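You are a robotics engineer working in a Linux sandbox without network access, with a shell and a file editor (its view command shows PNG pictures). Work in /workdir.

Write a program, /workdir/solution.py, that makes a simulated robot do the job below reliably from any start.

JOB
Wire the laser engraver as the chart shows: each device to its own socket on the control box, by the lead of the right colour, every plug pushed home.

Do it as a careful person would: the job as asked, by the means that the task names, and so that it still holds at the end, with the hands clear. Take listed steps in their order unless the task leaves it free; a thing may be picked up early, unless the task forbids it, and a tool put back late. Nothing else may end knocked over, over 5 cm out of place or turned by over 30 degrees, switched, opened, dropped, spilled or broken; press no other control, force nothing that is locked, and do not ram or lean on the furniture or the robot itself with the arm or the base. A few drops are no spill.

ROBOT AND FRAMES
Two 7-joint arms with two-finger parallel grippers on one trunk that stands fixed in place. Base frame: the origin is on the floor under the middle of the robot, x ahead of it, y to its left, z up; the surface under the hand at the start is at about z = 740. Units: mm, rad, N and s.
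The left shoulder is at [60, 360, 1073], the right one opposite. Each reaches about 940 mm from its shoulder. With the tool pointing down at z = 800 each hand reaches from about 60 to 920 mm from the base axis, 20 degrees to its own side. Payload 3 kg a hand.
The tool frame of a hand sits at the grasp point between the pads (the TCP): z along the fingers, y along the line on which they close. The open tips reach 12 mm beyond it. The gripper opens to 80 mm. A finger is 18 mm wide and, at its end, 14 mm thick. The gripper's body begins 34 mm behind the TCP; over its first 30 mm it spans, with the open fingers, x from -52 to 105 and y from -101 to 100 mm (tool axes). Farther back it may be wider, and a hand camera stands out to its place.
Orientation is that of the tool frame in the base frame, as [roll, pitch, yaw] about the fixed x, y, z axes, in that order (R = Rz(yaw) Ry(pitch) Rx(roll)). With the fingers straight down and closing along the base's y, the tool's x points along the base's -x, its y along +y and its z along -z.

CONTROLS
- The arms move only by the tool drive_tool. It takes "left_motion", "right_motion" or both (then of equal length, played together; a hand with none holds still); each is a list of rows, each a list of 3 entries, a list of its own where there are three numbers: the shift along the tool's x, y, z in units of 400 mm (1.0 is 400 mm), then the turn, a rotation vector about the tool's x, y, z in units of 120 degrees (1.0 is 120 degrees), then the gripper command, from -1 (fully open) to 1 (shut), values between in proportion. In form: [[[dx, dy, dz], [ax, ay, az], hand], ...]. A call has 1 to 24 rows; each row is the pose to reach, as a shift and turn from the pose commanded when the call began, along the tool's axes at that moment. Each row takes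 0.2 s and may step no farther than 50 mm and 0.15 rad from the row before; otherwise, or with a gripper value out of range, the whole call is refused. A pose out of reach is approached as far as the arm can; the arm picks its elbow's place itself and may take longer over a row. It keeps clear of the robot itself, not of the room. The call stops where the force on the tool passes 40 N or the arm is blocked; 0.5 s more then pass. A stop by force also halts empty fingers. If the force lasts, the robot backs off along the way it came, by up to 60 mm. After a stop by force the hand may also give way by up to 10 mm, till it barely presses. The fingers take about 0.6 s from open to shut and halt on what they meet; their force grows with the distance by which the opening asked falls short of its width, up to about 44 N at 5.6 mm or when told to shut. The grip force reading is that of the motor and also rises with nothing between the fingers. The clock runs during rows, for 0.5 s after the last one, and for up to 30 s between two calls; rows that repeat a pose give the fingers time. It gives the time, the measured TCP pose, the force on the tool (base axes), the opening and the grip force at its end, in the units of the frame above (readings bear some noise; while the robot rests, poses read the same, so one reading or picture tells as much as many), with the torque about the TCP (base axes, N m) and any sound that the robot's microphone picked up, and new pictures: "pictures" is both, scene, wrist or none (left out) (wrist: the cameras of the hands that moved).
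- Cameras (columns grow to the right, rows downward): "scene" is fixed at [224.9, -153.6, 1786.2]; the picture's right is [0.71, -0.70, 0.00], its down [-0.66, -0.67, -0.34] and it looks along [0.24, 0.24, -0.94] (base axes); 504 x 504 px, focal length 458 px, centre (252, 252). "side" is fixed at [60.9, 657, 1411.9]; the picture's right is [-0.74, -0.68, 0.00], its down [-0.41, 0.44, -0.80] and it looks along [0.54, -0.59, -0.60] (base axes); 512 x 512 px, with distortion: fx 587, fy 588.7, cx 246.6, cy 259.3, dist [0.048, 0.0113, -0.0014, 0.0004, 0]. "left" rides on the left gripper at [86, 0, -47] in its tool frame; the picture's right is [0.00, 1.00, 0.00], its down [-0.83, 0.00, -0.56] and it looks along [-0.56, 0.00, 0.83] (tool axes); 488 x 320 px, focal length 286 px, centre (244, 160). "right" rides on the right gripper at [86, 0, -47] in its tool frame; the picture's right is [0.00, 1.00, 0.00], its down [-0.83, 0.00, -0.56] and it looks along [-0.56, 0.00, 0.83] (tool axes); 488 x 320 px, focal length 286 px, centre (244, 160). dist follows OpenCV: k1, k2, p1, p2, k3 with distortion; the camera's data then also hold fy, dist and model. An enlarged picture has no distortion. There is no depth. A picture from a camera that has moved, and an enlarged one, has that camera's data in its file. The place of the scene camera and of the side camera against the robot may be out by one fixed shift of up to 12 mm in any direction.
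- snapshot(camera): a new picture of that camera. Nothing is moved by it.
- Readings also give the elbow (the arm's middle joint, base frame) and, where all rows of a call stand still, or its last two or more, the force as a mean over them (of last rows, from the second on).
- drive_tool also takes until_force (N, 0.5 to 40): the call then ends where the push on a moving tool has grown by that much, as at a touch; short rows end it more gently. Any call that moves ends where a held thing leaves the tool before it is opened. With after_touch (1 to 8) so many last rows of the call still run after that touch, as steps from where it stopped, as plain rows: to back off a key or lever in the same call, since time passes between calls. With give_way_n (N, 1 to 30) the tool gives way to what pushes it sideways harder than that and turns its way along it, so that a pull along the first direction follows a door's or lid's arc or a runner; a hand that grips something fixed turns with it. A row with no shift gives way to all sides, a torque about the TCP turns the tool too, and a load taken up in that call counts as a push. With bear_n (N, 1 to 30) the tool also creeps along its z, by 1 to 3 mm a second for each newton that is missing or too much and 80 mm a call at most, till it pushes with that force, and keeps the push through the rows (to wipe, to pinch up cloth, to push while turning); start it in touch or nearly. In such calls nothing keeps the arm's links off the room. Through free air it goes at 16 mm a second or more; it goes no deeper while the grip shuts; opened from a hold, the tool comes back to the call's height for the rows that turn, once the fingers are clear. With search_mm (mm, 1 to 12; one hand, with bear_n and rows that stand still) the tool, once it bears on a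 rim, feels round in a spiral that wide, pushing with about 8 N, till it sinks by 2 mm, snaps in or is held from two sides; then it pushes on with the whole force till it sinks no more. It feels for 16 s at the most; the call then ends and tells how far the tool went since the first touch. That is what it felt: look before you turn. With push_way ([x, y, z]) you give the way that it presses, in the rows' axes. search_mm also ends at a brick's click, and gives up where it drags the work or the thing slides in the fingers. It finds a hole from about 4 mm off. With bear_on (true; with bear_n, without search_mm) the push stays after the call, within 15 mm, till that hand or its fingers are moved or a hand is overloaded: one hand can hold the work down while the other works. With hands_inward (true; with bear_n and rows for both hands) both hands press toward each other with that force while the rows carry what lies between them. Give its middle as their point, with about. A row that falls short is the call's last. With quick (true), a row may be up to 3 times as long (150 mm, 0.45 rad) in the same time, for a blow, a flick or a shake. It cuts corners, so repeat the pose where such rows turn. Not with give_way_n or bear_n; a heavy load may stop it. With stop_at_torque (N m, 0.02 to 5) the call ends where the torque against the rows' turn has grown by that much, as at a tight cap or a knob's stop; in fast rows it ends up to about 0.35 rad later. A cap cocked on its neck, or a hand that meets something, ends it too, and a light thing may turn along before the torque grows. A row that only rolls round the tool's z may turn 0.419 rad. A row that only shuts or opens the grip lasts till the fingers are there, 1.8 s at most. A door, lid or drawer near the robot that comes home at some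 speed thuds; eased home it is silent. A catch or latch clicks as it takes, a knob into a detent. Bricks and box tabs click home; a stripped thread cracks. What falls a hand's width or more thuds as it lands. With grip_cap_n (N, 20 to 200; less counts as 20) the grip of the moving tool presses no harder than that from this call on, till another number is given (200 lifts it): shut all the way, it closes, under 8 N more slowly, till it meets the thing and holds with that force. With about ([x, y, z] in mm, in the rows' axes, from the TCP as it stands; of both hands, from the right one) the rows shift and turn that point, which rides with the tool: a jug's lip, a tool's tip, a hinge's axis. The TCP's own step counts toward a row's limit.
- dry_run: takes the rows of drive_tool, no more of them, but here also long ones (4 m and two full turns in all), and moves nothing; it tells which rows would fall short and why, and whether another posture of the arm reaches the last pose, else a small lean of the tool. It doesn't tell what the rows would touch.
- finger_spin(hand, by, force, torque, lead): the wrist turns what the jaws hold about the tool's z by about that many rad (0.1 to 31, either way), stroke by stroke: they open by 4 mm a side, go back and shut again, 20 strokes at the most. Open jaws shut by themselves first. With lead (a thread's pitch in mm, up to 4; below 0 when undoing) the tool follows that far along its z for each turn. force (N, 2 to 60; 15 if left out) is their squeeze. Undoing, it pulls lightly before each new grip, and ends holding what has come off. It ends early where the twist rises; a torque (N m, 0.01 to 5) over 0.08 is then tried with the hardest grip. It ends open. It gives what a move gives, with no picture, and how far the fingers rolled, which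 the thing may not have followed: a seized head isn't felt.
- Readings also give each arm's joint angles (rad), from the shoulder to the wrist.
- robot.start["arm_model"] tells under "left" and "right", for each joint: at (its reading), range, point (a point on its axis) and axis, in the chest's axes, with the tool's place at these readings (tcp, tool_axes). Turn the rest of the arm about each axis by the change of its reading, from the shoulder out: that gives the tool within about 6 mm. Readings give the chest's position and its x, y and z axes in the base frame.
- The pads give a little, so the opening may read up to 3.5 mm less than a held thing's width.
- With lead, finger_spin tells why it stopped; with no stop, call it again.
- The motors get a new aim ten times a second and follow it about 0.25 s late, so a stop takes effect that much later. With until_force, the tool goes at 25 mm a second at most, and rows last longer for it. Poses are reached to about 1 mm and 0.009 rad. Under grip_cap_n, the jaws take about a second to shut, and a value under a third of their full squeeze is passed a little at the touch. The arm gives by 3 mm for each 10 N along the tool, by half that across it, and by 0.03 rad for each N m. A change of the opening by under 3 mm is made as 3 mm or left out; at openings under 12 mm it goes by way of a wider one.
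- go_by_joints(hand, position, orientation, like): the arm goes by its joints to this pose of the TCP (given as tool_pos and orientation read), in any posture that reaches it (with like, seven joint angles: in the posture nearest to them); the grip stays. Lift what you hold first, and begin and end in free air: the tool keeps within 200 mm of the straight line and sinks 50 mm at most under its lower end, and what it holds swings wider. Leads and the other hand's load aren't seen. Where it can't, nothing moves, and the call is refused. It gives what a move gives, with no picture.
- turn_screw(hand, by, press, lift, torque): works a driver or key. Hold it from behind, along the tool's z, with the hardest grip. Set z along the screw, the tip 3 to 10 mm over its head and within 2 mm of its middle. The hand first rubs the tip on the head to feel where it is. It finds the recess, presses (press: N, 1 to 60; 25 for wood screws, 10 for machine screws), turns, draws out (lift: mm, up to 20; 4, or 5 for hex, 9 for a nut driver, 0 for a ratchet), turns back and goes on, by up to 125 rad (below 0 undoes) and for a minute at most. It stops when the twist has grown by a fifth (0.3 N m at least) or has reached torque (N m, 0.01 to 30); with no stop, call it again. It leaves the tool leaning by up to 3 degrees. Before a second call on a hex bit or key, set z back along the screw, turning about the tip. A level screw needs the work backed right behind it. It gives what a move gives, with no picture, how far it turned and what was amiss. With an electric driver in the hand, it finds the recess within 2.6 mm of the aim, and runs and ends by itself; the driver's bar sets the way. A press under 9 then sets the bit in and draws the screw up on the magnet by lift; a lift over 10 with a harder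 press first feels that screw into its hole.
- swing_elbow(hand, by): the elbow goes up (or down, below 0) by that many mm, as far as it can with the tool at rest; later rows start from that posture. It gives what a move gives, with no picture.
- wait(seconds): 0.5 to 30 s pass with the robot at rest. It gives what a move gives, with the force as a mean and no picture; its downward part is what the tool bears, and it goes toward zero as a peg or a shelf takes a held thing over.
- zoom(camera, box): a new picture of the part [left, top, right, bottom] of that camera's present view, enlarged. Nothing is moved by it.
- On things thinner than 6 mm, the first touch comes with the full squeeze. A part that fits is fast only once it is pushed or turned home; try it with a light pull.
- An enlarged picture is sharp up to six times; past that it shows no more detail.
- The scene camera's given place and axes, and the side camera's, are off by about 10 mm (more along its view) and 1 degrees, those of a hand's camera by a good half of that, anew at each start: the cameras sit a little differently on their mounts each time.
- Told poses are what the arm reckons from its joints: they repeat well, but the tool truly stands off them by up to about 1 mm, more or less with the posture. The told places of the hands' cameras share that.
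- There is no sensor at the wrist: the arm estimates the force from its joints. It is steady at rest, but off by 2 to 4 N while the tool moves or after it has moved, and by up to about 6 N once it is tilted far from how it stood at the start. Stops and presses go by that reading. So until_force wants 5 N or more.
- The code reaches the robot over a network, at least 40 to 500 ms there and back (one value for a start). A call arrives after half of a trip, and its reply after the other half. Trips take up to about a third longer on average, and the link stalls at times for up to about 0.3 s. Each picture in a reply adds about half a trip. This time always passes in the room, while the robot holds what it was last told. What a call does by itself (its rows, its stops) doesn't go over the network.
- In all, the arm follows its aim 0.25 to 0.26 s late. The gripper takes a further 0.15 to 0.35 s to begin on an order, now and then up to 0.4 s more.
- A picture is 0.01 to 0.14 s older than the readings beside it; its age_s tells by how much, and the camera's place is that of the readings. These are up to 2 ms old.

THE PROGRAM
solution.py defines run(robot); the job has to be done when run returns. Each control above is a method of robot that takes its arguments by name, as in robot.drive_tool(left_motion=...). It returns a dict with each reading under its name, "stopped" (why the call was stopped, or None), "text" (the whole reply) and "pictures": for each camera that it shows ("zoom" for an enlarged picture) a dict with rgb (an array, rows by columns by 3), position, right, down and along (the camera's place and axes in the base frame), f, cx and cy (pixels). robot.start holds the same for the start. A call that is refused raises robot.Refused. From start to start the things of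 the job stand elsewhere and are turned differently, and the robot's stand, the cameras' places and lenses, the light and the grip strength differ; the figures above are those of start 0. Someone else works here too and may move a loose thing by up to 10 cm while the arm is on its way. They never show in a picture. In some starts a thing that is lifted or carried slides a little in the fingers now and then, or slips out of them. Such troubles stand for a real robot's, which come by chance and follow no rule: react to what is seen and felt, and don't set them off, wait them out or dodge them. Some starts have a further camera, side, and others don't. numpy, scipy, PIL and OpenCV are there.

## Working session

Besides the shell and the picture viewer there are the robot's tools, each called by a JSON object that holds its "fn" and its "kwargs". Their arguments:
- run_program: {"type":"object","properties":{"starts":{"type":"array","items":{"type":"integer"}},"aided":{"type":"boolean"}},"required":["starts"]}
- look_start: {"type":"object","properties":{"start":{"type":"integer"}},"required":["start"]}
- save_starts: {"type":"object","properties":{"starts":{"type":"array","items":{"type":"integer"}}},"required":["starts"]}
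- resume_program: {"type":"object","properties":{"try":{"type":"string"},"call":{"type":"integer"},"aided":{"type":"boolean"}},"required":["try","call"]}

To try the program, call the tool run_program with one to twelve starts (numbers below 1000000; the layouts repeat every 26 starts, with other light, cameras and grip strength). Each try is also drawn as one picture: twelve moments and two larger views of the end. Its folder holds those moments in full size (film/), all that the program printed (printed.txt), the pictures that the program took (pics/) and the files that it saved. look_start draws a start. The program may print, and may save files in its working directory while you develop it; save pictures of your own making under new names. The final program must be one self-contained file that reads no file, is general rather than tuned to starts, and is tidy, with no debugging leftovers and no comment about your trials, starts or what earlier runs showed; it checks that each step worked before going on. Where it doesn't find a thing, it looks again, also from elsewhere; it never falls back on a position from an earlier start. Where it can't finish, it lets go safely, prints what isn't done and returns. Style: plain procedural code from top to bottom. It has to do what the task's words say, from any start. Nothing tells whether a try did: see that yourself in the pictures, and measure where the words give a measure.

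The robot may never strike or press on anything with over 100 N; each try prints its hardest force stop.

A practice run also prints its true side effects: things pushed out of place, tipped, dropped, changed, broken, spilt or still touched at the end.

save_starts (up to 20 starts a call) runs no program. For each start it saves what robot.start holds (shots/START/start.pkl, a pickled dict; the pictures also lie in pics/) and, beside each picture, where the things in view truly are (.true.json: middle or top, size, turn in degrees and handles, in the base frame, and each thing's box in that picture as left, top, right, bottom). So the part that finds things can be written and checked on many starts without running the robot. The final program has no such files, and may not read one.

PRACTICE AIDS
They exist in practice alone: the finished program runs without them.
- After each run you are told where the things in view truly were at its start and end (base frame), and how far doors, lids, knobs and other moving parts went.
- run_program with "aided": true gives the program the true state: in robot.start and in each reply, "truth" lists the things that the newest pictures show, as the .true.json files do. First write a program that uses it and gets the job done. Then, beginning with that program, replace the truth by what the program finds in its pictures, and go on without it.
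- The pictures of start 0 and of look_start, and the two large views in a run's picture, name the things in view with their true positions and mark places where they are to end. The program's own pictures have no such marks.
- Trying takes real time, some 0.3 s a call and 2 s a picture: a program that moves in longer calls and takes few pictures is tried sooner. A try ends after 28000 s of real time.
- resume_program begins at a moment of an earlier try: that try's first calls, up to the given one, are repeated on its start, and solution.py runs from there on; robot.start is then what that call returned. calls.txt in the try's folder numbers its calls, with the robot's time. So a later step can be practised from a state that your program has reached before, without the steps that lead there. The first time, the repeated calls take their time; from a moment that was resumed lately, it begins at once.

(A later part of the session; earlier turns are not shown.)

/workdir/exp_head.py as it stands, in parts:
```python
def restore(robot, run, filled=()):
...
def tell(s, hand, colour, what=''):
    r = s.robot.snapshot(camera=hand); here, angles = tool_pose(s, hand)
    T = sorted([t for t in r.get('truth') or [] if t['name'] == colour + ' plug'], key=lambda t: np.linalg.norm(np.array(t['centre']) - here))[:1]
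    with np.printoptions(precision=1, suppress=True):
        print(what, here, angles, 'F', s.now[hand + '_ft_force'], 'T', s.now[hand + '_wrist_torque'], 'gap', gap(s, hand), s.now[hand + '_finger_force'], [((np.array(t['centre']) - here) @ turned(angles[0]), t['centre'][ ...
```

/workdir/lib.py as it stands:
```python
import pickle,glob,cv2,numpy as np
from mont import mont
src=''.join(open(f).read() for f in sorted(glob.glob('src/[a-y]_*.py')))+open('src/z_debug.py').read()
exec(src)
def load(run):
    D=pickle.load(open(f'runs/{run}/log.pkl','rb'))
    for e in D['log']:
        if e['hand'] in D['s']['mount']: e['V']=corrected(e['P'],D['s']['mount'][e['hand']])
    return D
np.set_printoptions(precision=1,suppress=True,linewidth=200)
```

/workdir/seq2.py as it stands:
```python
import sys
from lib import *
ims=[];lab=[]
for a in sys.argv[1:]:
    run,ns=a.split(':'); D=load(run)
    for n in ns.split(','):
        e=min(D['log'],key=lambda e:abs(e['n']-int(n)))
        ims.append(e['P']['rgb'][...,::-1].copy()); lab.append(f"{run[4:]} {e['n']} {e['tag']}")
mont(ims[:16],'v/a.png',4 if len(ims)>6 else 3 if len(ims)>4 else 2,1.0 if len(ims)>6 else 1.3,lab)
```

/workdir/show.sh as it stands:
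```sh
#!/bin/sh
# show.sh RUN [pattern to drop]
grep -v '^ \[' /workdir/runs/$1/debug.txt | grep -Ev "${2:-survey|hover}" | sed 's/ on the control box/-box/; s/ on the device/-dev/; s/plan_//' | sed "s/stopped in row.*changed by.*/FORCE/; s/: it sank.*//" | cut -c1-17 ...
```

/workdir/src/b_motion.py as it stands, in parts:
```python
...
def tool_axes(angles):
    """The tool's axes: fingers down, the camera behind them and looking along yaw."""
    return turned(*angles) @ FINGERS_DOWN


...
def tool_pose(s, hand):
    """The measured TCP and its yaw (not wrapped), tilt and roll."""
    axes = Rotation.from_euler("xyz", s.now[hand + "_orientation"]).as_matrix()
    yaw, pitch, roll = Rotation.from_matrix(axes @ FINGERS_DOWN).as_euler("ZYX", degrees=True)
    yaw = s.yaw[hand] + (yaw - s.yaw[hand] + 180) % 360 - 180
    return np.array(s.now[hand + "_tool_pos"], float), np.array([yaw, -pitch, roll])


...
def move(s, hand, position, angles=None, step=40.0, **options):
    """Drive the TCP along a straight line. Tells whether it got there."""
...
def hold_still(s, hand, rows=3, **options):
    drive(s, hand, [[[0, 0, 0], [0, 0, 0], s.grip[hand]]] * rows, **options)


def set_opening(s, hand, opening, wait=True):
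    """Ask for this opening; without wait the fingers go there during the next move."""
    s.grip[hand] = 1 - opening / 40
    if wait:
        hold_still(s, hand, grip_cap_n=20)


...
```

View /workdir/v/a.png

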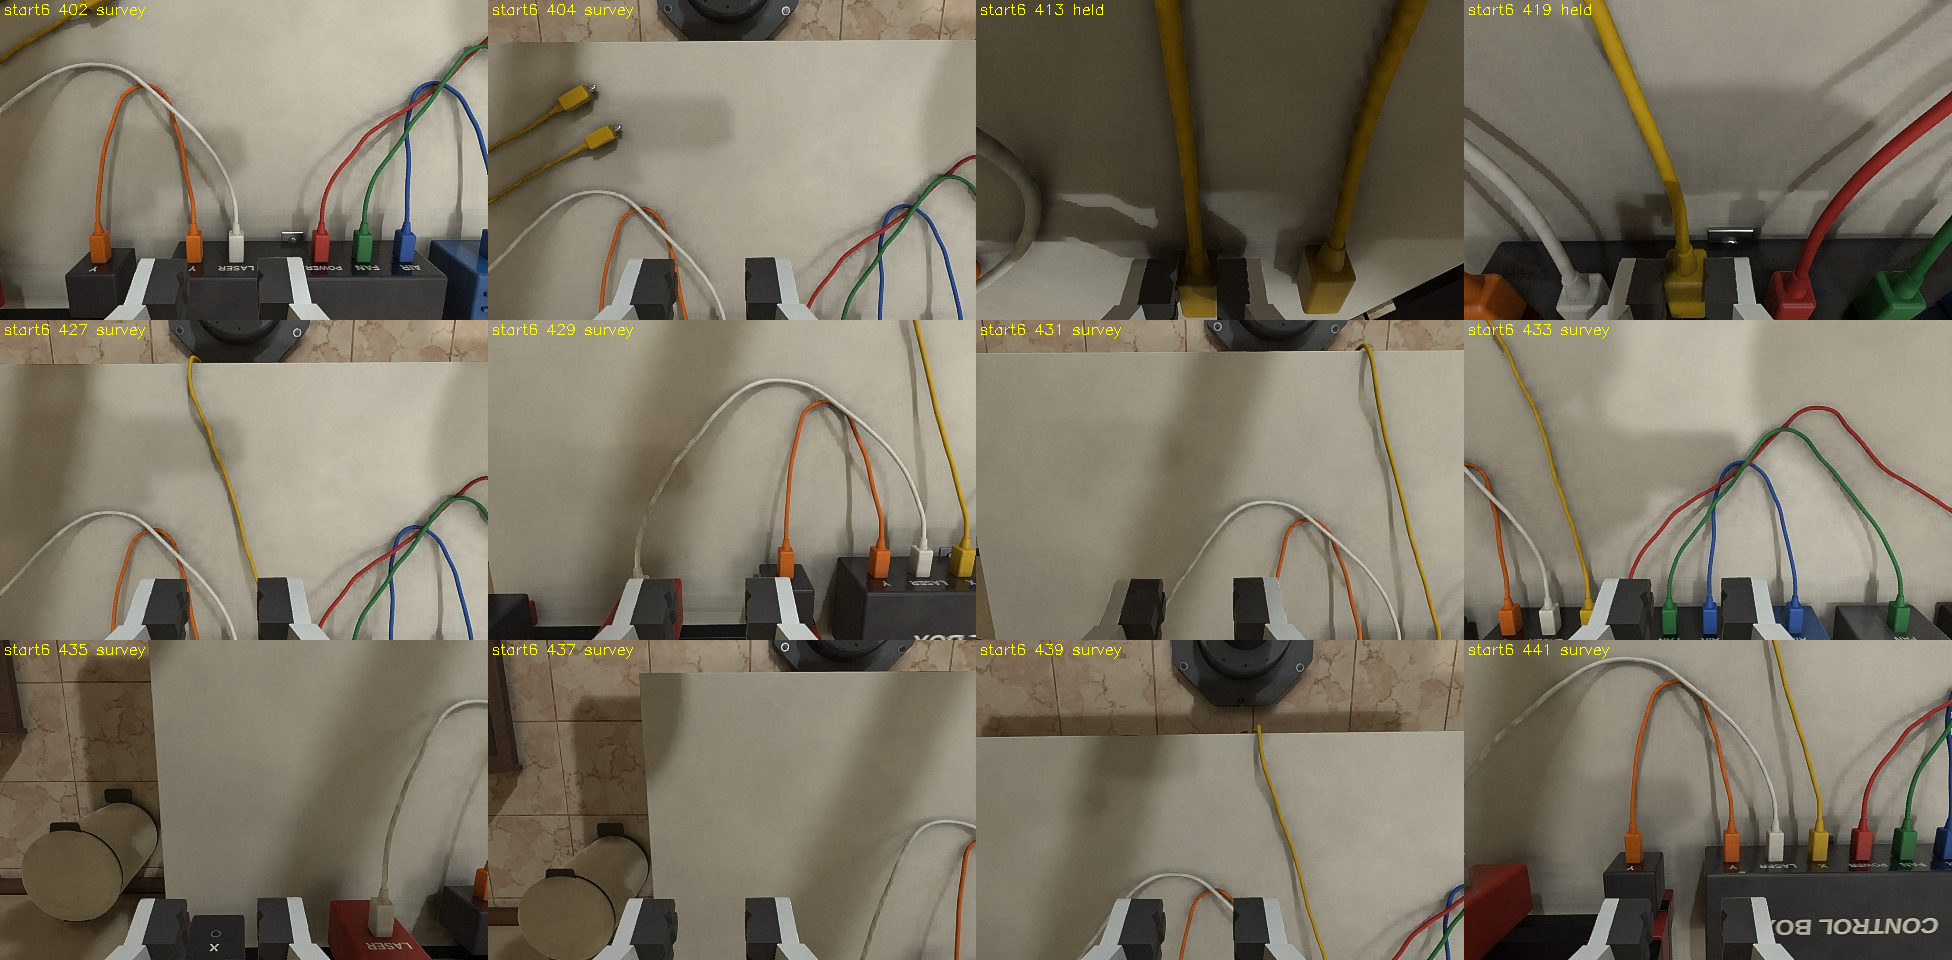

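```bash
cd /workdir && python3 seq2.py 020_start11:357,371,390,398,404,409,425,438,446,452,471,479,485,710,724,783 && ./show.sh 020_start11 'seat' | sed -n '/#369/,/#512/p' | cut -c1-170
```

```text
[792 #369] survey right 4 yellow(242,-119,130d,0.56) yellow(217,-134,130d,0.52)
[792 #369] choice yellow(217,-134,130d,0.52) grip 26 low
[797 #371] hover yellow(244,-118,130d,0.62) yellow(217,-132,120d,0.45) yellow(213,-147,120d,0.28)
[812 #377] MISS right [503.4  19.6 762.9] [130.2  16.1  -0.1] [-0.2 -0.4 -5.5] [-0.3 -0.  -0. ] None [0.72, 0.66, -0.04, 2.01, 0.61, 0.56, -2.11]
[812 #377] gripped 15.20 9.90
[833 #388] survey right 4 yellow(244,-118,140d,0.62) yellow(216,-133,130d,0.52)
[833 #388] choice yellow(216,-133,130d,0.52) grip -16 low
[838 #390] hover yellow(245,-119,140d,0.70) yellow(215,-131,125d,0.58)
[853 #396] MISS right [506.2  22.  762. ] [125.   16.2  -0.3] [-1.2 -0.7 -5.4] [-0.2 -0.1  0.5] None [0.71, 0.66, -0.03, 2.01, 0.62, 0.53, -2.04]
[853 #396] gripped 13.70 9.00
[853 #397]    peek grip [-214.2 -110.5  -33.3] in hand [10.  -0.9 -9.6] tilt 90
[871 #403]    peek before [-23.2   0.5   0.7] in hand [18.9  0.1 -8.3] tilt 79
[884 #404] insert X-box None [21.4 -0.3 -3.1] 20.30 13.30 )
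[886 #405] MISS right [704.5 140.7 786.2] [ 5.5 14.  -2.7] [-10.5   1.9  -1.4] [ 1.4 -0.3 -0.1] stopped in row 6 (right hand): the force on the tool passed its limit at 4
[886 #405] push on None [-7.0, 0.7, -1.6]
[887 #406] MISS right [672.1 141.  789.3] [-0.2 16.1  0.2] [ 3.2 -2.3  0.9] [-0.7 -0.2 -0.2] None [1.12, 1.18, -0.63, 1.19, 0.55, 0.74, 0.54]
[887 #407]    peek back [-26.2  -2.5  -7.3] in hand [ 12.7  -0.5 -17.2] tilt 6
[892 #408] insert X-box None [20.7  2.7  1.2] 6.20 2.60 )
[894 #409] MISS right [703.8 143.7 790.5] [ 3.2 15.5  3.9] [-9.1  2.2 -0.2] [ 0.6 -0.3 -0.1] None [1.02, 1.21, -0.54, 1.08, 0.56, 0.73, 0.4]
[894 #409] push on None [-35.7, -9.6, 5.0]
[895 #410] MISS right [685.6 148.1 790.1] [ 3.8 15.1  3.9] [ 8.5 -1.6 -0.3] [-0.5  0.2 -0.1] None [1.02, 1.21, -0.54, 1.09, 0.56, 0.72, 0.42]
[896 #412] put down [25.3 21.   0. ] 2.60
[927 #423] survey right 2 yellow(227,-61,0d,0.71) yellow(20,-47,30d,0.52)
[927 #423] choice yellow(227,-61,0d,0.71) grip -16 low
[928 #425] hover yellow(225,-59,170d,0.70)
[937 #429] no grip 0.00
[951 #436] survey right 2 yellow(92,-15,0d,0.71) yellow(213,-67,160d,0.69)
[951 #436] choice yellow(92,-15,0d,0.71) grip 26 low
[953 #438] hover yellow(91,-16,5d,0.63)
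[965 #444] MISS right [613.  145.6 761.9] [ 4.8 16.8  0.2] [ 0.3  0.  -6.2] [ 0.2 -0.1 -0.2] None [0.98, 1.01, -0.26, 1.46, 0.04, 0.47, 0.74]
[965 #444] gripped 14.10 8.90
[965 #445]    peek grip [-91.2   5.5 -29.3] in hand [ 9.7 -0.5 -4.7] tilt 71
[976 #451]    peek before [-32.2  -0.5   4.7] in hand [ 9.5 -0.4 -4.6] tilt 71
[984 #452] insert X-box None [15.  -0.3  2.4] 3.60 14.10 )
[986 #453] MISS right [698.5 140.1 792. ] [ 0.  14.2 -0.9] [-10.8   0.5   0.3] [-0.2 -0.6 -0.3] FORCE
[986 #453] push on None [-3.8, 0.8, 0.2]
[987 #455]    peek back [-32.2  -0.5   4.7] in hand [ 8.6  0.2 -4.2] tilt 73
[996 #456] insert X-box None [16.3 -1.4  0.3] 1.30 14.10 )
[996 #458]    peek back [-35.2   0.5   5.7] in hand [ 6.1  0.2 -3.7] tilt 74
[996 #458] put down [-28.8  28.    0. ] 14.10
[1018 #469] survey right 2 yellow(219,-53,-10d,0.68) yellow(122,13,0d,0.66)
[1018 #469] choice yellow(122,13,0d,0.66) grip 26 low
[1021 #471] hover yellow(120,11,15d,0.63)
[1032 #477] MISS right [585.2 170.5 764.2] [14.8 16.6  0.3] [ 0.1  0.1 -6. ] [ 0.  -0.4 -0.1] None [0.95, 0.98, -0.17, 1.5, -0.04, 0.44, 0.64]
[1032 #477] gripped 14.10 11.20
[1032 #478]    peek grip [-120.2   32.5  -28.3] in hand [ 9.   0.1 -6.2] tilt 66
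[1044 #484]    peek before [-33.2   0.5   5.7] in hand [ 9.2  0.2 -5.9] tilt 66
[1054 #485] insert X-box None [32.8 -5.3 15.9] 19.90 14.10 )
[1056 #486] MISS right [715.6 135.5 807.8] [ 0.1  7.  -1.6] [-10.6   1.9  -0.8] [ 0.1 -1.2 -0.5] stopped in row 6 (right hand): the force on the tool passed its limit at 
[1056 #486] push on None [-4.5, -1.8, 1.9]
[1057 #488]    peek back [-43.2  -0.5   2.7] in hand [-1.4  0.3 -8.4] tilt 39
[1076 #489] insert X-box None [30.2 -6.9 -2.6] 1.10 14.10 
[1078 #490] MISS right [671.8 140.8 791.9] [-0.2 16.  -0.3] [ 3.4 -1.9 -1.3] [-0.1  0.3 -0.2] None [0.86, 1.07, -0.22, 1.21, -0.03, 0.67, 0.8]
[1078 #491]    peek back [-41.2  -1.5   1.7] in hand [-2.2  0.1 -8.6] tilt 38
[1078 #491] put down [-6.9 28.   0. ] 14.10
[1087 #495] MISS right [576.9 198.  758.5] [14.7 16.1  0.1] [0.2 0.7 9.4] [0. 0. 0.] FORCE
[1087 #495] put down [  0.1 -28.    0. ] 14.10
[1094 #499] MISS right [584.5 140.8 758.5] [15.2 16.1  0.1] [ 0.2 -0.1  8.8] [0. 0. 0.] FORCE
[1094 #499] put down [-34.9  70.    0. ] 14.10
[1102 #503] MISS right [549.8 239.2 758.5] [15.2 16.1  0.1] [0.5 1.3 8.7] [0. 0. 0.] FORCE
[1116 #510] survey right 2 yellow(226,-37,170d,0.63) yellow(171,80,10d,0.62)
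[1116 #510] choice yellow(171,80,10d,0.62) grip 26 low
[1118 #512] hover yellow(169,75,30d,0.60)
```

View /workdir/v/a.png

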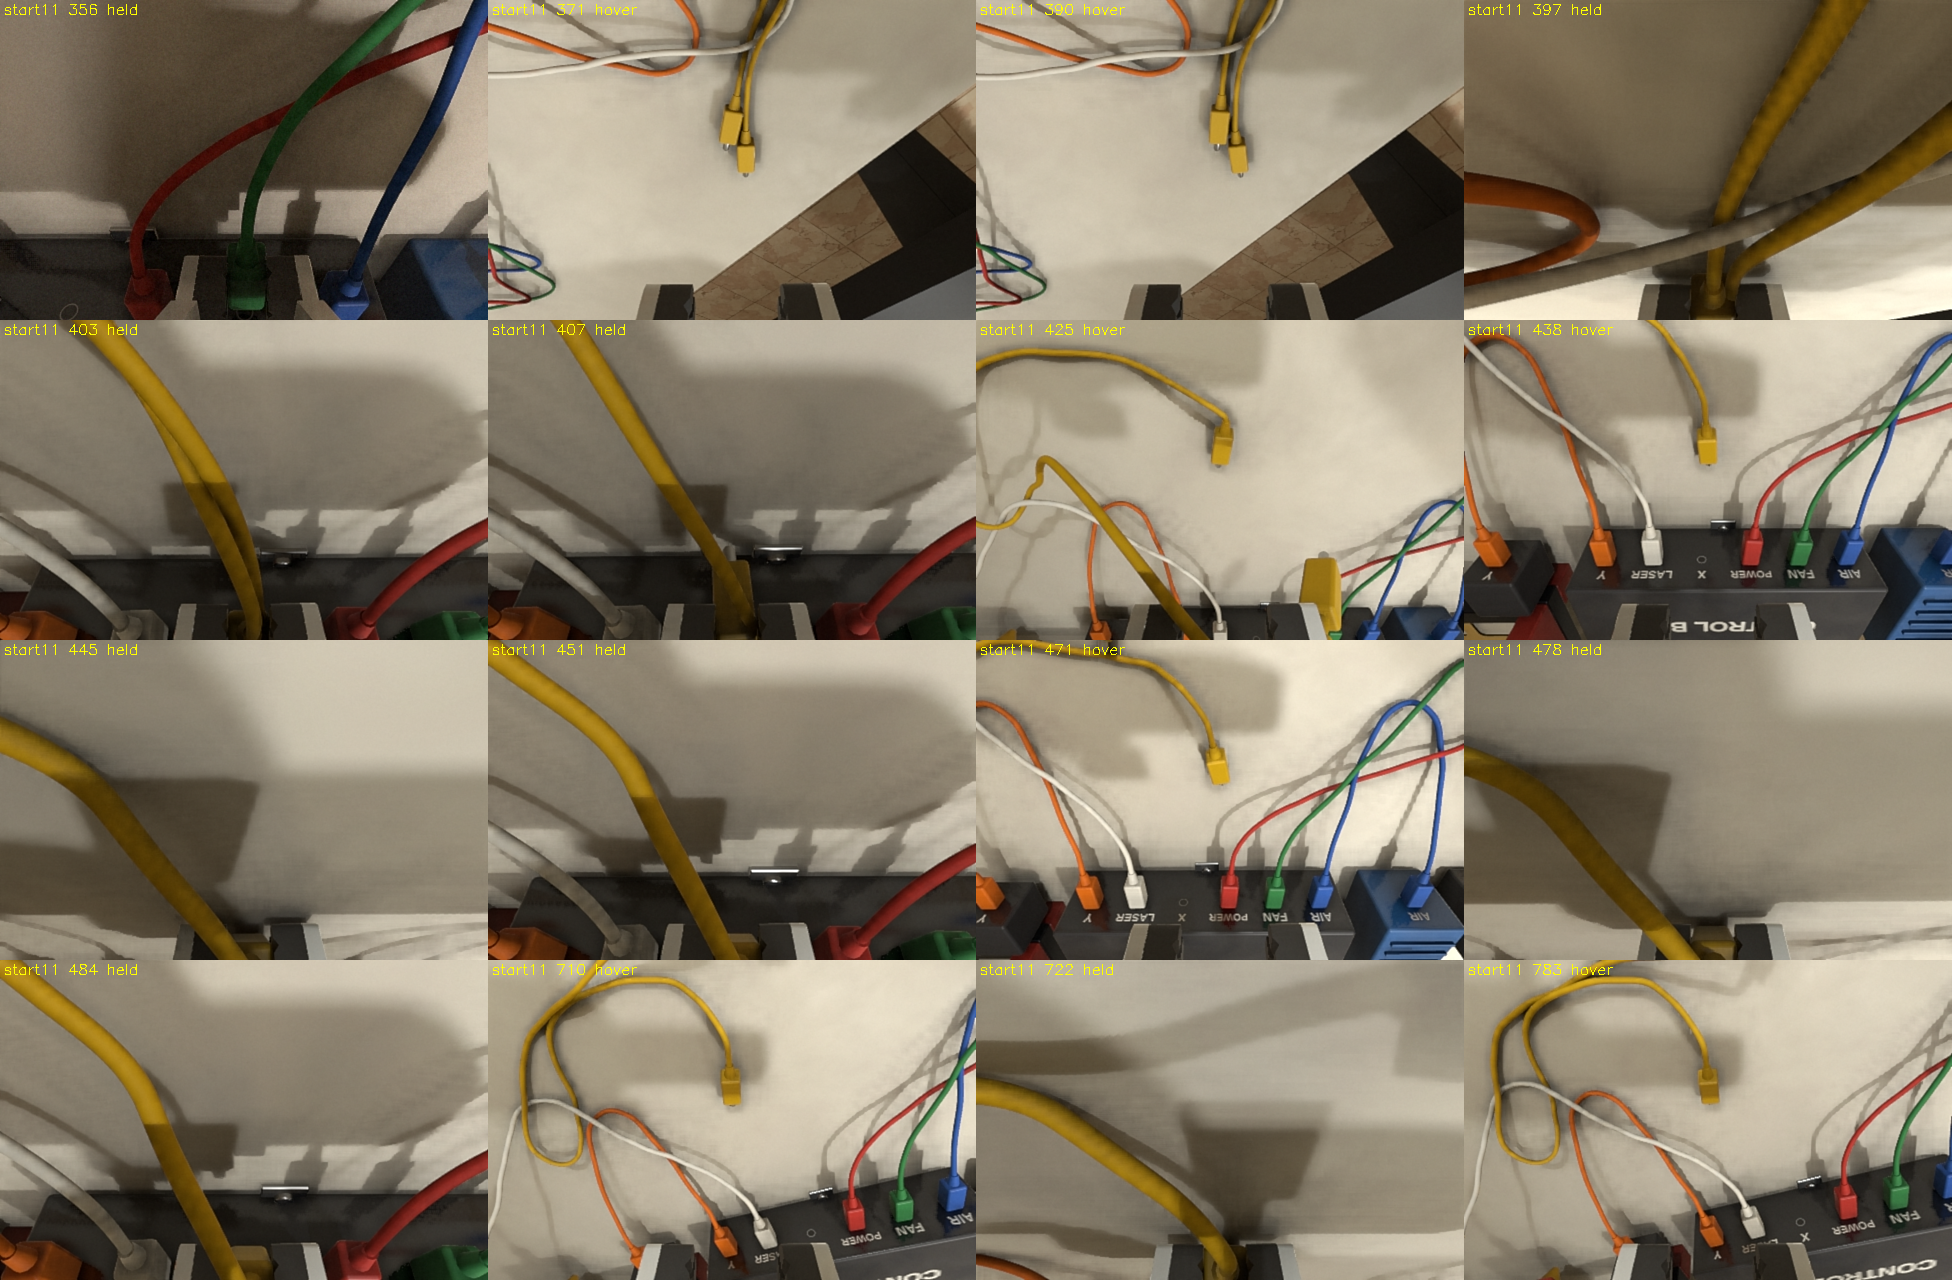

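```bash
cd /workdir && cat exp_head.py exp.sh; cat exp.py | head -40; python3 - <<'E'
import re,glob,collections
T=collections.defaultdict(list)
for f in sorted(glob.glob('runs/0[12][089]_*/debug.txt')):
    if f[5:8] not in('019','020'): continue
    g=None
    for l in open(f):
        m=re.search(r'gripped (\S+) (\S+)',l)
        if m: g=(float(m[1]),float(m[2]))
        m=re.search(r'peek before .* in hand \[(.*)\] tilt (\d+)',l)
        if m: T[g[0]].append((int(m[2]),g[1],[float(x) for x in m[1].split()]))
for k in sorted(T): print(k,len(T[k]),[t for t in T[k] if abs(t[0]-90)>2 or abs(t[2][0]-10)>3])
E
```

```text
def restore(robot, run, filled=()):
    robot = Tap(robot)
    D = pickle.load(open(f'/workdir/runs/{run}/log.pkl', 'rb'))
    s = SimpleNamespace(robot=robot, now=robot.start, misses=[], **D['s'])
    for k in s.sockets: k.filled = any(k.name.replace(' on the control box', '-box').replace(' on the device', '-dev') == f for f in filled)
    for hand in SIDE:
        s.yaw[hand] = -70.0 * SIDE[hand]
        s.yaw[hand] = tool_pose(s, hand)[1][0]
        s.grip[hand] = 1 - gap(s, hand) / 40
    return s
def sock(s, name):
    return [k for k in s.sockets if k.name.replace(' on the control box', '-box').replace(' on the device', '-dev') == name][0]
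def tell(s, hand, colour, what=''):
    r = s.robot.snapshot(camera=hand); here, angles = tool_pose(s, hand)
    T = sorted([t for t in r.get('truth') or [] if t['name'] == colour + ' plug'], key=lambda t: np.linalg.norm(np.array(t['centre']) - here))[:1]
    with np.printoptions(precision=1, suppress=True):
        print(what, here, angles, 'F', s.now[hand + '_ft_force'], 'T', s.now[hand + '_wrist_torque'], 'gap', gap(s, hand), s.now[hand + '_finger_force'], [((np.array(t['centre']) - here) @ turned(angles[0]), t['centre'][2], t['tilt'], t['yaw']) for t in T], s.now.get('heard'), (s.now['stopped'] or '')[:60])
cd /workdir && cat src/[a-y]_*.py src/z_debug.py exp_head.py exp.py > solution.py && python3 -m py_compile solution.py
def run(robot):
    s = restore(robot, '015_start3', ['AIR-dev', 'POWER-dev']); hand = 'left'
    p0, a0 = tool_pose(s, hand)
    down = tool_axes(a0).T @ [0, 0, -1]
    for up, f, rows in ((0, 20, 8), (6, 15, 8), (6, 22, 8)):
        t = s.now['clock']
        move(s, hand, p0 + [0, 0, up], a0)
        s.grip[hand] = 1; hold_still(s, hand, grip_cap_n=20); tell(s, hand, 'blue', f'shut {up} {s.now["clock"] - t:.1f}')
        hold_still(s, hand, rows, bear_n=f, push_way=down.tolist()); tell(s, hand, 'blue', f'bear {f} {s.now["clock"] - t:.1f}')
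        if up == 0: print(s.now['text'][:300])
        hold_still(s, hand, grip_cap_n=200); tell(s, hand, 'blue', 'firm')
        move(s, hand, p0 + [0, 0, 10], a0); tell(s, hand, 'blue', 'lifted')
        if f != 22:
            move(s, hand, p0 + [0, 0, 2], a0)
            set_opening(s, hand, 28); tell(s, hand, 'blue', 'open')
    k = sock(s, 'AIR-box')
    print(carry(s, hand, k) and insert(s, hand, k))
    print(open('debug.txt').read()[-500:])
    save(s)
12.9 43 [(90, 11.2, [6.3, -0.1, -11.6]), (90, 11.8, [6.4, 0.5, -11.6]), (93, 11.6, [9.4, 0.2, -11.2]), (97, 11.2, [10.2, -0.7, -10.5])]
13.0 27 [(90, 10.6, [3.7, 0.6, -10.9]), (90, 10.3, [5.5, 0.2, -10.7]), (94, 11.2, [9.4, -0.1, -11.7]), (94, 10.9, [10.6, -0.2, -11.0])]
13.1 20 []
13.2 10 [(90, 10.2, [16.1, 0.1, -10.2]), (90, 11.2, [-0.5, 0.3, -10.7])]
13.3 4 [(78, 11.0, [10.7, -0.1, -7.7]), (74, 10.3, [9.1, 0.3, -5.9])]
13.4 8 [(90, 10.3, [13.1, -0.0, -10.5])]
13.7 1 [(79, 9.0, [18.9, 0.1, -8.3])]
14.1 8 [(71, 8.9, [9.5, -0.4, -4.6]), (66, 11.2, [9.2, 0.2, -5.9]), (61, 10.1, [9.7, 0.9, -3.5]), (69, 9.3, [8.7, 0.5, -4.2]), (68, 9.3, [9.0, 0.4, -5.2]), (60, 9.5, [8.9, -0.4, -3.4]), (61, 9.1, [8.8, -0.1, -2.9]), (72, 8.7, [10.0, -0.5, -3.8])]
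```

```bash
cd /workdir && python3 seq2.py 020_start10:106,121,123,130,137,147,166,183,200,217,240,247,253,273,280,473 && ./show.sh 020_start10 'seat' | sed -n '/#104/,/#313/p' | grep -v 'MISS.*None' | cut -c1-170
```

```text
[188 #104] survey left 2 blue(95,111,-80d,0.71)
[188 #104] choice blue(95,111,-80d,0.71) pinch 26 low
[192 #106] hover blue(94,111,-75d,0.78)
[201 #110] put down [-95.9 -14.    0. ] 27.10
[226 #121] survey left 2 blue(182,98,-100d,0.70)
[226 #121] choice blue(182,98,-100d,0.70) grip 26 low
[233 #123] hover blue(183,97,-105d,0.67)
[245 #129] gripped 13.20 11.20
[245 #130]    peek grip [-181.5    7.3  -33.4] in hand [ -0.    0.4 -11.2] tilt 90
[260 #136]    peek before [-42.5   0.3   0.6] in hand [ -0.5   0.3 -10.7] tilt 90
[266 #137] insert AIR-box snap [29.1 -0.2 -0.4] 8.60 13.40 
[286 #145] survey right 2 white(216,-130,100d,0.84) white(174,-122,100d,0.81) yellow(248,-47,100d,0.68) yellow(290,-55,100d,0.68) orange(100,-171,70d,0.67) orange(60,-181
[286 #145] choice orange(60,-181,70d,0.67) pinch 26 from the middle
[291 #147] hover orange(60,-180,65d,0.74) orange(98,-169,85d,0.34)
[300 #151] put down [-60.2  56.    0. ] 27.10
[328 #164] survey right 3 orange(125,-122,80d,0.67) orange(110,-140,60d,0.65)
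[328 #164] choice orange(110,-140,60d,0.65) pinch 26 from the middle
[332 #166] hover orange(124,-123,85d,0.66) orange(109,-142,55d,0.60)
[340 #170] put down [-53.1  70.    0. ] 27.10
[366 #181] survey right 2 orange(198,-57,110d,0.70) orange(165,-67,60d,0.70)
[366 #181] choice orange(165,-67,60d,0.70) pinch 26 from the middle
[371 #183] hover orange(199,-57,105d,0.72) orange(165,-67,60d,0.68)
[379 #187] put down [ 31.1 -21.    0. ] 27.90
[402 #198] survey right 2 orange(173,-74,110d,0.72) orange(136,-86,60d,0.69)
[402 #198] choice orange(136,-86,60d,0.69) pinch 26 from the middle
[407 #200] hover orange(136,-86,65d,0.74) orange(173,-75,105d,0.58) orange(161,-126,75d,0.25) white(175,-124,90d,0.59)
[415 #204] put down [ 15.7 -28.    0. ] 27.10
[439 #215] survey right 2 orange(117,-116,60d,0.70) orange(161,-102,100d,0.64)
[439 #215] choice orange(117,-116,60d,0.70) grip 26 from the middle
[444 #217] hover orange(117,-114,60d,0.68) orange(160,-100,90d,0.24)
[458 #223] gripped 13.00 10.80
[480 #231] insert Y-dev snap [19.7  0.3  0.6] 6.90 13.00 )
[494 #238] survey right 2 orange(169,-93,120d,0.70)
[494 #238] choice orange(169,-93,120d,0.70) grip 26 low
[501 #240] hover orange(170,-92,125d,0.68) white(162,-132,-75d,0.54)
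[513 #246] gripped 13.40 8.20
[538 #254] insert Y-box None [11.9 -0.6  1.3] 1.60 13.20 )
[551 #257] insert Y-box None [12.2 -0.3  1.6] 2.10 13.20 )
[554 #258] MISS right [745.6 -39.9 790.5] [ 0.2 12.9 -0.8] [-10.6   0.6   0.1] [-0.1 -0.5 -0.3] FORCE
[554 #258] push on None [-7.1, -2.1, -0.3]
[555 #260] put down [28.5 21.   0. ] 13.20
[586 #271] survey right 2 orange(138,-70,90d,0.72)
[586 #271] choice orange(138,-70,90d,0.72) grip 26 low
[591 #273] hover orange(139,-69,90d,0.66)
[604 #279] gripped 14.10 10.70
[630 #287] insert Y-box None [31.7 -1.7 13.3] 18.10 14.10 )
[633 #288] MISS right [765.4 -41.9 805.1] [ 0.   6.6 -1. ] [-10.7   0.5   0.3] [ 0.1 -1.4 -0.2] stopped in row 6 (right hand): the force on the tool passed its limit at 4
[633 #288] push on None [-5.8, -2.1, -1.2]
[654 #291] insert Y-box None [29.  -5.4 -1.6] 0.90 14.10 
[655 #293] put down [-30.5   0.    0. ] 14.10
[668 #297] MISS right [594.8 -18.7 758.5] [89.7 16.1 -0.2] [-0.1  0.   6.6] [0.3 0.  0. ] FORCE
[668 #297] put down [18.5 14.   0. ] 14.10
[676 #301] MISS right [644.4  -4.3 758.5] [89.9 15.8  0.2] [0.  0.1 6.4] [-0.1  0.1 -0.1] FORCE
[676 #301] put down [-65.5  42.    0. ] 14.10
[684 #305] MISS right [560.7  24.  758.5] [89.9 15.9  0.2] [-0.1 -0.5  6.4] [0. 0. 0.] FORCE
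[704 #313] survey left 2 red(182,22,-100d,0.72) green(259,133,-80d,0.69) green(301,127,-80d,0.67) red(151,-1,-90d,0.67)
```

View /workdir/v/a.png

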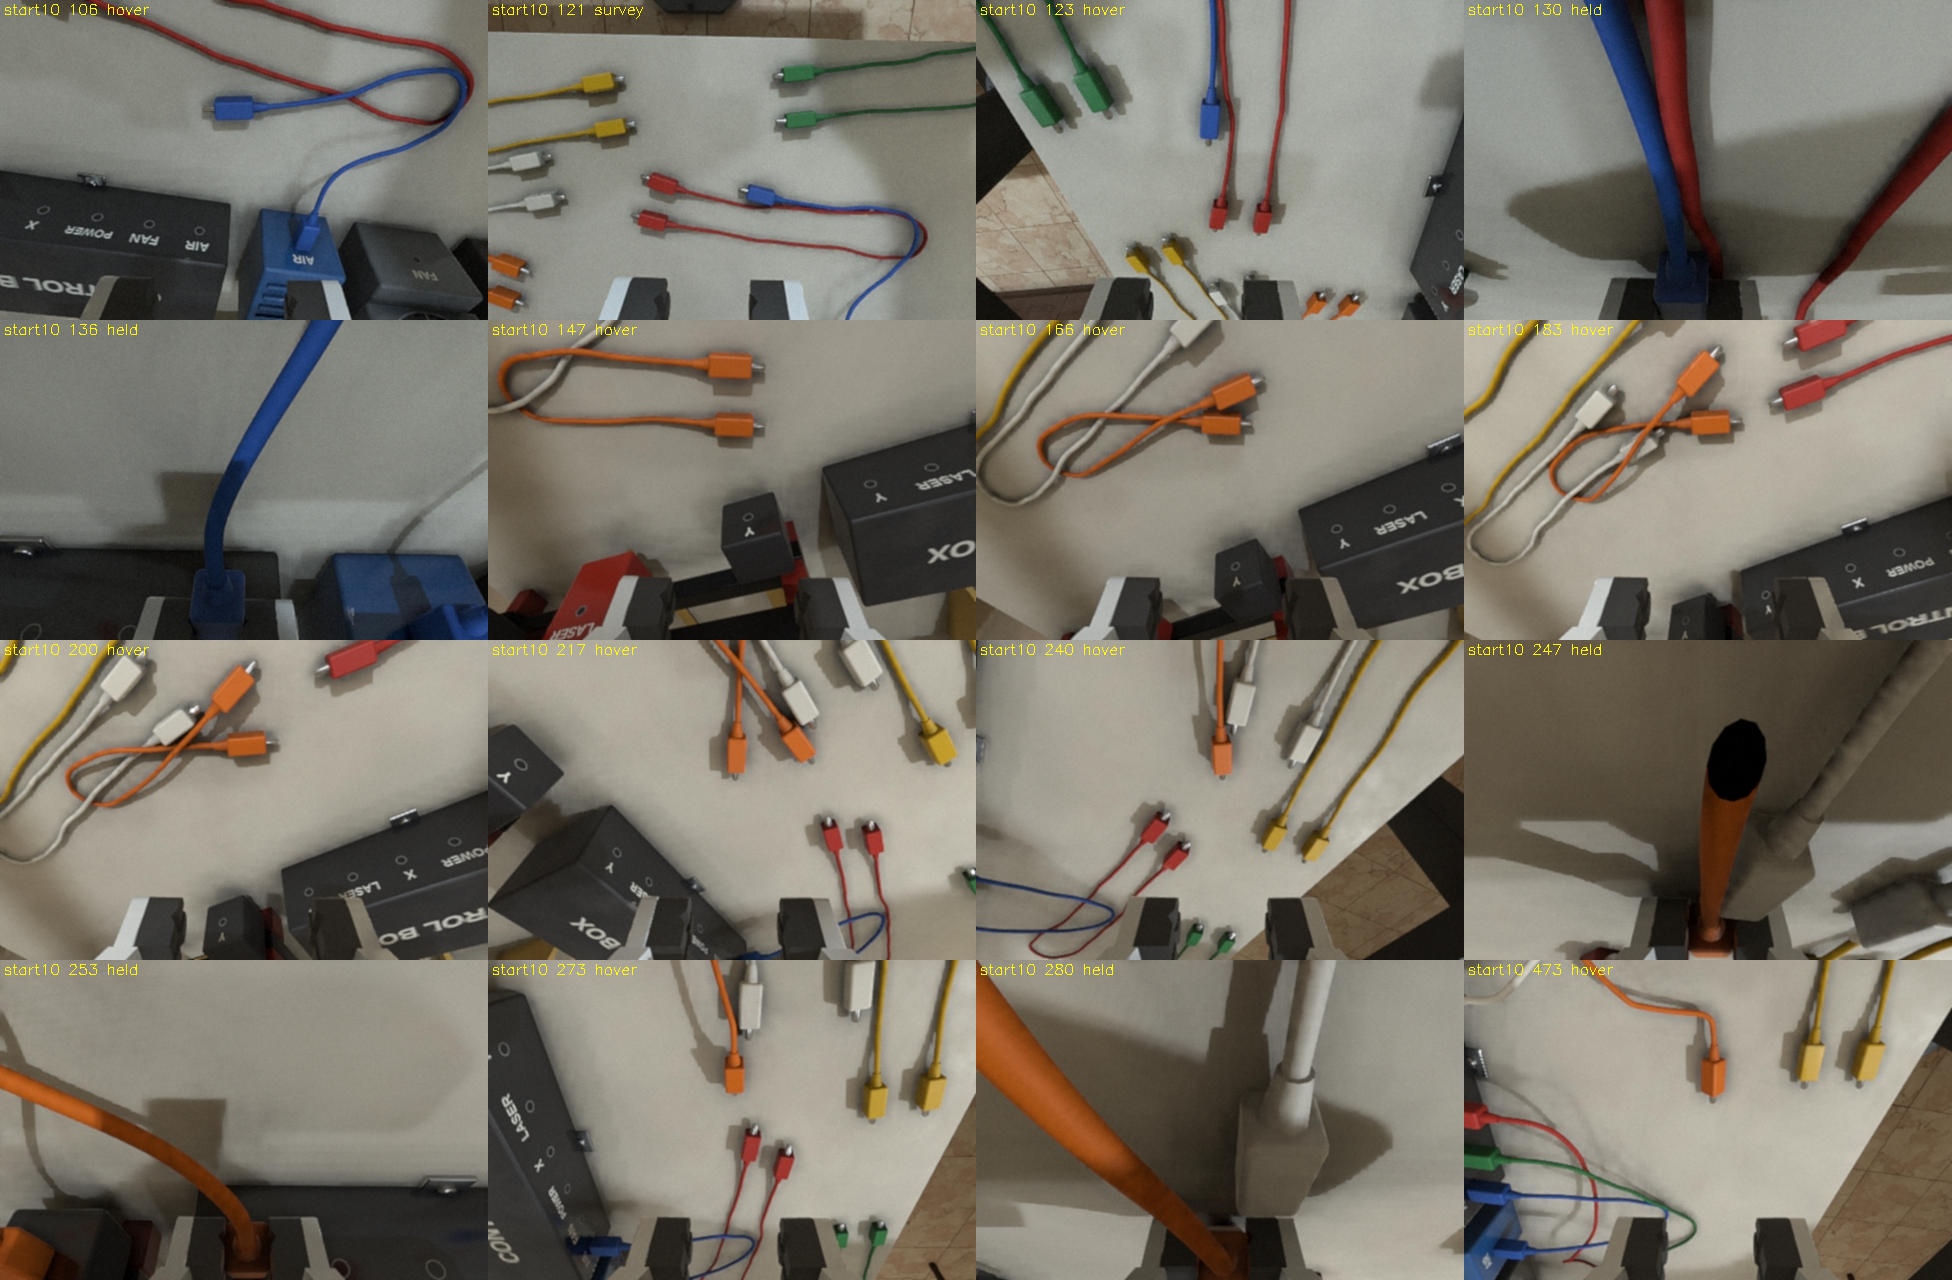

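```bash
cd /workdir && sed -n '437,446p' runs/020_start11/calls.txt | cut -c1-150; cat > exp.py <<'E'
def run(robot):
    s = restore(robot, '020_start11'); hand = 'right'
    p0, a0 = tool_pose(s, hand)
    down = (-tool_axes(a0)[2]).tolist()
    tell(s, hand, 'yellow', 'start')
    for up, forces in ((0, (15, 22, 30)), (5, (15, 22, 30)), (9, (15, 22, 30))):
        move(s, hand, p0 + [0, 0, up], a0)
        set_opening(s, hand, 0); tell(s, hand, 'yellow', f'shut {up}')
        for f in forces:
            hold_still(s, hand, 7, bear_n=f, push_way=down); tell(s, hand, 'yellow', f'  bear {f}')
        move(s, hand, tool_pose(s, hand)[0] + [0, 0, 9], grip_cap_n=200); tell(s, hand, 'yellow', '  firm')
        set_opening(s, hand, 28); tell(s, hand, 'yellow', '  open')
E
sh exp.sh
```

```text
437 953.0 s drive_tool
438 953.0 s snapshot
439 954.6 s drive_tool
440 957.5 s drive_tool
441 959.1 s drive_tool
442 962.1 s drive_tool
443 964.0 s drive_tool
444 965.3 s drive_tool
445 965.4 s snapshot
446 967.1 s drive_tool
```

{"fn": "resume_program", "kwargs": {"try": "020_start11", "call": 441, "aided": true}}

```text
start 11: the program ran to its end; ended at 997 s after 40 calls; force stops 1, the hardest at 47 N; side effects: none; picture: runs/021_start11/film.png
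truly, at the start (base frame, mm): blue lead middle [608.0, 405.0, 744.0]; blue plug middle [671.0, 327.0, 747.0], turned 59.0 degrees; blue plug middle [634.0, 314.0, 748.0], turned -61.0 degrees; green lead middle [442.0, 374.0, 743.0]; green plug middle [453.0, 246.0, 747.0], turned -131.0 degrees; green plug middle [411.0, 250.0, 747.0], turned -131.0 degrees; red lead middle [575.0, 307.0, 743.0]; red plug middle [626.0, 158.0, 747.0], turned -12.0 degrees; red plug middle [587.0, 145.0, 747.0], turned -55.0 degrees; yellow lead middle [459.0, -177.0, 743.0]; yellow plug middle [474.0, -10.0, 747.0], turned 102.0 degrees; yellow plug middle [395.0, -6.0, 748.0], turned -73.0 degrees; white lead middle [454.0, -42.0, 744.0]; white plug middle [529.0, 58.0, 747.0], turned -73.0 degrees; white plug middle [480.0, 98.0, 747.0], turned -39.0 degrees; orange lead middle [576.0, -99.0, 743.0]
truly, at the end (base frame, mm): blue lead middle [608.0, 304.0, 760.0]; blue plug middle [701.0, 345.0, 780.0], turned 158.0 degrees; blue plug middle [700.0, 260.0, 780.0], turned 61.0 degrees; green lead middle [590.0, 340.0, 761.0]; green plug middle [701.0, 450.0, 780.0], turned 46.0 degrees; green plug middle [700.0, 220.0, 781.0], turned -16.0 degrees; red lead middle [604.0, 366.0, 762.0]; red plug middle [700.0, 181.0, 780.0], turned -174.0 degrees; red plug middle [700.0, 555.0, 781.0], turned -52.0 degrees; yellow lead middle [491.0, 14.0, 749.0]; yellow plug middle [622.0, 145.0, 752.0], turned -175.0 degrees; yellow plug middle [499.0, 96.0, 750.0], turned -103.0 degrees; white lead middle [592.0, -36.0, 773.0]; white plug middle [700.0, -155.0, 830.0], turned -51.0 degrees; white plug middle [701.0, 100.0, 779.0], turned -43.0 degrees; orange lead middle [608.0, 12.0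, 761.0]
13.  145.6 754. ] [ 4.8 16.2  0. ] F [-7.3, -6.8, 20.9] T [-0.15, 0.31, 0.0] gap 14.1 20.4 [(array([10.1,  0.6, -3. ]), 751.0, 74, -175.0)] None 
  bear 30 [613.1 145.6 753.9] [ 4.8 16.2  0. ] F [-11.5, -11.0, 31.7] T [-0.27, 0.51, 0.03] gap 14.1 20.5 [(array([10. ,  0.6, -2.9]), 751.0, 74, -175.0)] None 
  firm [613.1 145.6 754. ] [ 4.8 16.2  0.1] F [-4.9, -4.4, 15.5] T [-0.09, 0.37, -0.04] gap 14.1 35.1 [(array([10. ,  0.6, -3. ]), 751.0, 74, -175.0)] None 
  open [613.  145.7 754. ] [ 4.8 16.2  0. ] F [0.1, -0.9, 0.2] T [0.14, 0.13, 0.21] gap 28.1 0.0 [(array([ 9. , -0.5, -2. ]), 752.0, 68, -174.0)] None 
shut 5 [612.4 142.8 754.1] [ 4.8 16.2  0. ] F [-0.1, 0.1, 0.1] T [0.07, 0.17, -0.01] gap 14.1 21.0 [(array([ 9.7,  0.4, -2.1]), 752.0, 67, -175.0)] None 
  bear 15 [612.8 143.2 754.1] [ 4.8 16.3  0. ] F [-3.4, -3.7, 15.4] T [-0.08, 0.24, 0.04] gap 14.1 20.7 [(array([ 9.2,  0. , -2.1]), 752.0, 67, -175.0)] None 
  bear 22 [612.8 143.2 754.1] [ 4.8 16.3  0. ] F [-6.0, -6.5, 22.4] T [-0.14, 0.31, 0.05] gap 14.1 21.3 [(array([ 9.2,  0. , -2.1]), 752.0, 67, -175.0)] None 
  bear 30 [612.8 143.2 754.1] [ 4.8 16.3  0. ] F [-8.6, -9.3, 29.3] T [-0.22, 0.36, 0.07] gap 14.1 21.1 [(array([ 9.2,  0. , -2.1]), 752.0, 67, -175.0)] None 
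  firm [612.9 143.4 754.1] [ 4.9 16.2  0. ] F [-4.0, -3.7, 14.0] T [0.1, 0.18, 0.1] gap 14.1 35.0 [(array([10.1, -0.3, -2.1]), 752.0, 67, -175.0)] None 
  open [612.8 143.4 754.1] [ 4.9 16.2 -0.1] F [-0.4, -0.1, -0.4] T [0.05, 0.05, 0.06] gap 28.1 0.1 [(array([ 9.2, -0.2, -2.1]), 752.0, 68, -175.0)] None 
shut 9 [612.6 143.5 758.5] [ 4.9 16.2 -0.1] F [-1.0, -0.9, -0.6] T [0.17, 0.08, 0.07] gap 13.3 20.3 [(array([ 9.4, -0.3, -6.5]), 752.0, 68, -175.0)] None 
  bear 15 [612.5 144.6 756.2] [ 4.7 17.   0.1] F [-6.5, -6.0, 15.4] T [0.11, -0.4, 0.04] gap 13.7 20.5 [(array([10.6,  0.5, -5.2]), 751.0, 73, -176.0)] None 
  bear 22 [612.4 145.3 754.1] [ 4.9 16.8  0. ] F [-10.2, -8.7, 23.5] T [0.08, -0.14, -0.04] gap 13.7 20.2 [(array([10.6, -0.2, -4.1]), 750.0, 78, -175.0)] None 
  bear 30 [612.5 145.4 754.1] [ 4.9 16.7  0. ] F [-12.5, -11.2, 30.4] T [0.0, -0.03, -0.03] gap 13.7 20.7 [(array([10.5, -0.3, -4.1]), 750.0, 79, -175.0)] None 
  firm [612.7 145.4 754.1] [ 4.9 16.5 -0. ] F [-6.5, -4.6, 14.1] T [0.14, -0.19, -0.05] gap 13.3 34.7 [(array([10.3, -0.3, -4.1]), 750.0, 78, -175.0)] None 
  open [612.5 145.4 754.1] [ 4.9 16.5 -0. ] F [-1.0, -1.2, -1.6] T [0.23, -0.1, 0.02] gap 28.1 0.0 [(array([ 9.4, -1.2, -2.1]), 752.0, 69, -175.0)] None
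```

```bash
cd /workdir && head -8 runs/021_start11/printed.txt; cat runs/021_start11/joints.txt | cut -c1-40,88-200 | head -24; sed -n '/^43[7-9] /p;/^44[0-6] /p' runs/020_start11/joints.txt | cut -c1-40,88-160
```

```text
start [612.6 144.4 757.6] [ 4.9 16.1 -0. ] F [1.0, 0.4, -0.9] T [-0.02, 0.01, 0.13] gap 28.1 0.1 [(array([ 9.4, -0.2, -5.6]), 752.0, 67, -177.0)] None 
shut 0 [612.8 144.2 757.3] [ 4.9 16.1 -0. ] F [1.1, 0.2, -1.0] T [0.01, 0.04, 0.13] gap 14.1 20.6 [(array([ 9.2,  0. , -5.3]), 752.0, 68, -175.0)] None 
  bear 15 [612.8 145.5 755.6] [ 4.8 16.8  0.2] F [-4.6, -4.1, 14.0] T [0.02, -0.06, -0.04] gap 14.1 20.6 [(array([10.2, -0.4, -4.6]), 751.0, 71, -175.0)] None 
  bear 22 [613.  145.6 754. ] [ 4.8 16.2  0. ] F [-7.3, -6.8, 20.9] T [-0.15, 0.31, 0.0] gap 14.1 20.4 [(array([10.1,  0.6, -3. ]), 751.0, 74, -175.0)] None 
  bear 30 [613.1 145.6 753.9] [ 4.8 16.2  0. ] F [-11.5, -11.0, 31.7] T [-0.27, 0.51, 0.03] gap 14.1 20.5 [(array([10. ,  0.6, -2.9]), 751.0, 74, -175.0)] None 
  firm [613.1 145.6 754. ] [ 4.8 16.2  0.1] F [-4.9, -4.4, 15.5] T [-0.09, 0.37, -0.04] gap 14.1 35.1 [(array([10. ,  0.6, -3. ]), 751.0, 74, -175.0)] None 
  open [613.  145.7 754. ] [ 4.8 16.2  0. ] F [0.1, -0.9, 0.2] T [0.14, 0.13, 0.21] gap 28.1 0.0 [(array([ 9. , -0.5, -2. ]), 752.0, 68, -174.0)] None 
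shut 5 [612.4 142.8 754.1] [ 4.8 16.2  0. ] F [-0.1, 0.1, 0.1] T [0.07, 0.17, -0.01] gap 14.1 21.0 [(array([ 9.7,  0.4, -2.1]), 752.0, 67, -175.0)] None 
2 r [613, 144, 757] [5, 16, 0] q[1.0, 1. F[1, 0, -1] g28.1  
3 r [613, 144, 757] [5, 16, 0] q[1.0, 1. F[1, 0, -1] g14.1  
5 r [613, 146, 756] [5, 17, 0] q[1.0, 1. F[-5, -4, 14] g14.1  
7 r [613, 146, 754] [5, 16, 0] q[1.0, 1. F[-7, -7, 21] g14.1  
9 r [613, 146, 754] [5, 16, 0] q[1.0, 1. F[-12, -11, 32] g14.1  
11 r [613, 146, 754] [5, 16, 0] q[1.0, 1] F[-5, -4, 16] g14.1  
13 r [613, 146, 754] [5, 16, 0] q[1.0, 1] F[0, -1, 0] g28.1  
15 r [612, 143, 754] [5, 16, 0] q[1.0, 1] F[0, 0, 0] g27.8  
16 r [612, 143, 754] [5, 16, 0] q[1.0, 1] F[0, 0, 0] g14.1  
18 r [613, 143, 754] [5, 16, 0] q[1.0, 1] F[-3, -4, 15] g14.1  
20 r [613, 143, 754] [5, 16, 0] q[1.0, 1] F[-6, -6, 22] g14.1  
22 r [613, 143, 754] [5, 16, 0] q[1.0, 1] F[-9, -9, 29] g14.1  
24 r [613, 143, 754] [5, 16, 0] q[1.0, 1] F[-4, -4, 14] g14.1  
26 r [613, 143, 754] [5, 16, 0] q[1.0, 1] F[0, 0, 0] g28.1  
28 r [613, 144, 759] [5, 16, 0] q[1.0, 1] F[-1, -1, -1] g28.1  
29 r [613, 144, 758] [5, 16, 0] q[1.0, 1] F[-1, -1, -1] g13.3  
31 r [612, 145, 756] [5, 17, 0] q[1.0, 1] F[-6, -6, 15] g13.7  
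33 r [612, 145, 754] [5, 17, 0] q[1.0, 1] F[-10, -9, 24] g13.7  
35 r [612, 145, 754] [5, 17, 0] q[1.0, 1] F[-12, -11, 30] g13.7  
37 r [613, 145, 754] [5, 17, 0] q[1.0, 1] F[-6, -5, 14] g13.3  
39 r [612, 145, 754] [5, 17, 0] q[1.0, 1] F[-1, -1, -2] g28.1  
437 r [612, 145, 901] [0, 0, 0] q[0.9, 0] F[-1, -2, 0] g28.1  
439 r [639, 147, 818] [5, 16, 0] q[0.9, 6] F[0, -1, 0] g28.1  
440 r [639, 146, 758] [5, 16, 0] q[0.9, 8] F[-1, 0, 1] g28.1  
441 r [612, 144, 758] [5, 16, 0] q[1.0, 7] F[1, 0, -1] g28.1  
442 r [613, 144, 757] [5, 16, 0] q[1.0, 6] F[1, 0, -1] g14.1  
443 r [613, 146, 756] [5, 17, 0] q[1.0, 4] F[-5, -4, 14] g14.1  
444 r [613, 146, 756] [5, 17, 0] q[1.0, 4] F[-1, 0, 4] g14.1  
446 r [613, 144, 783] [5, 16, 0] q[1.0, 3] F[0, -1, -1] g14.1  
```

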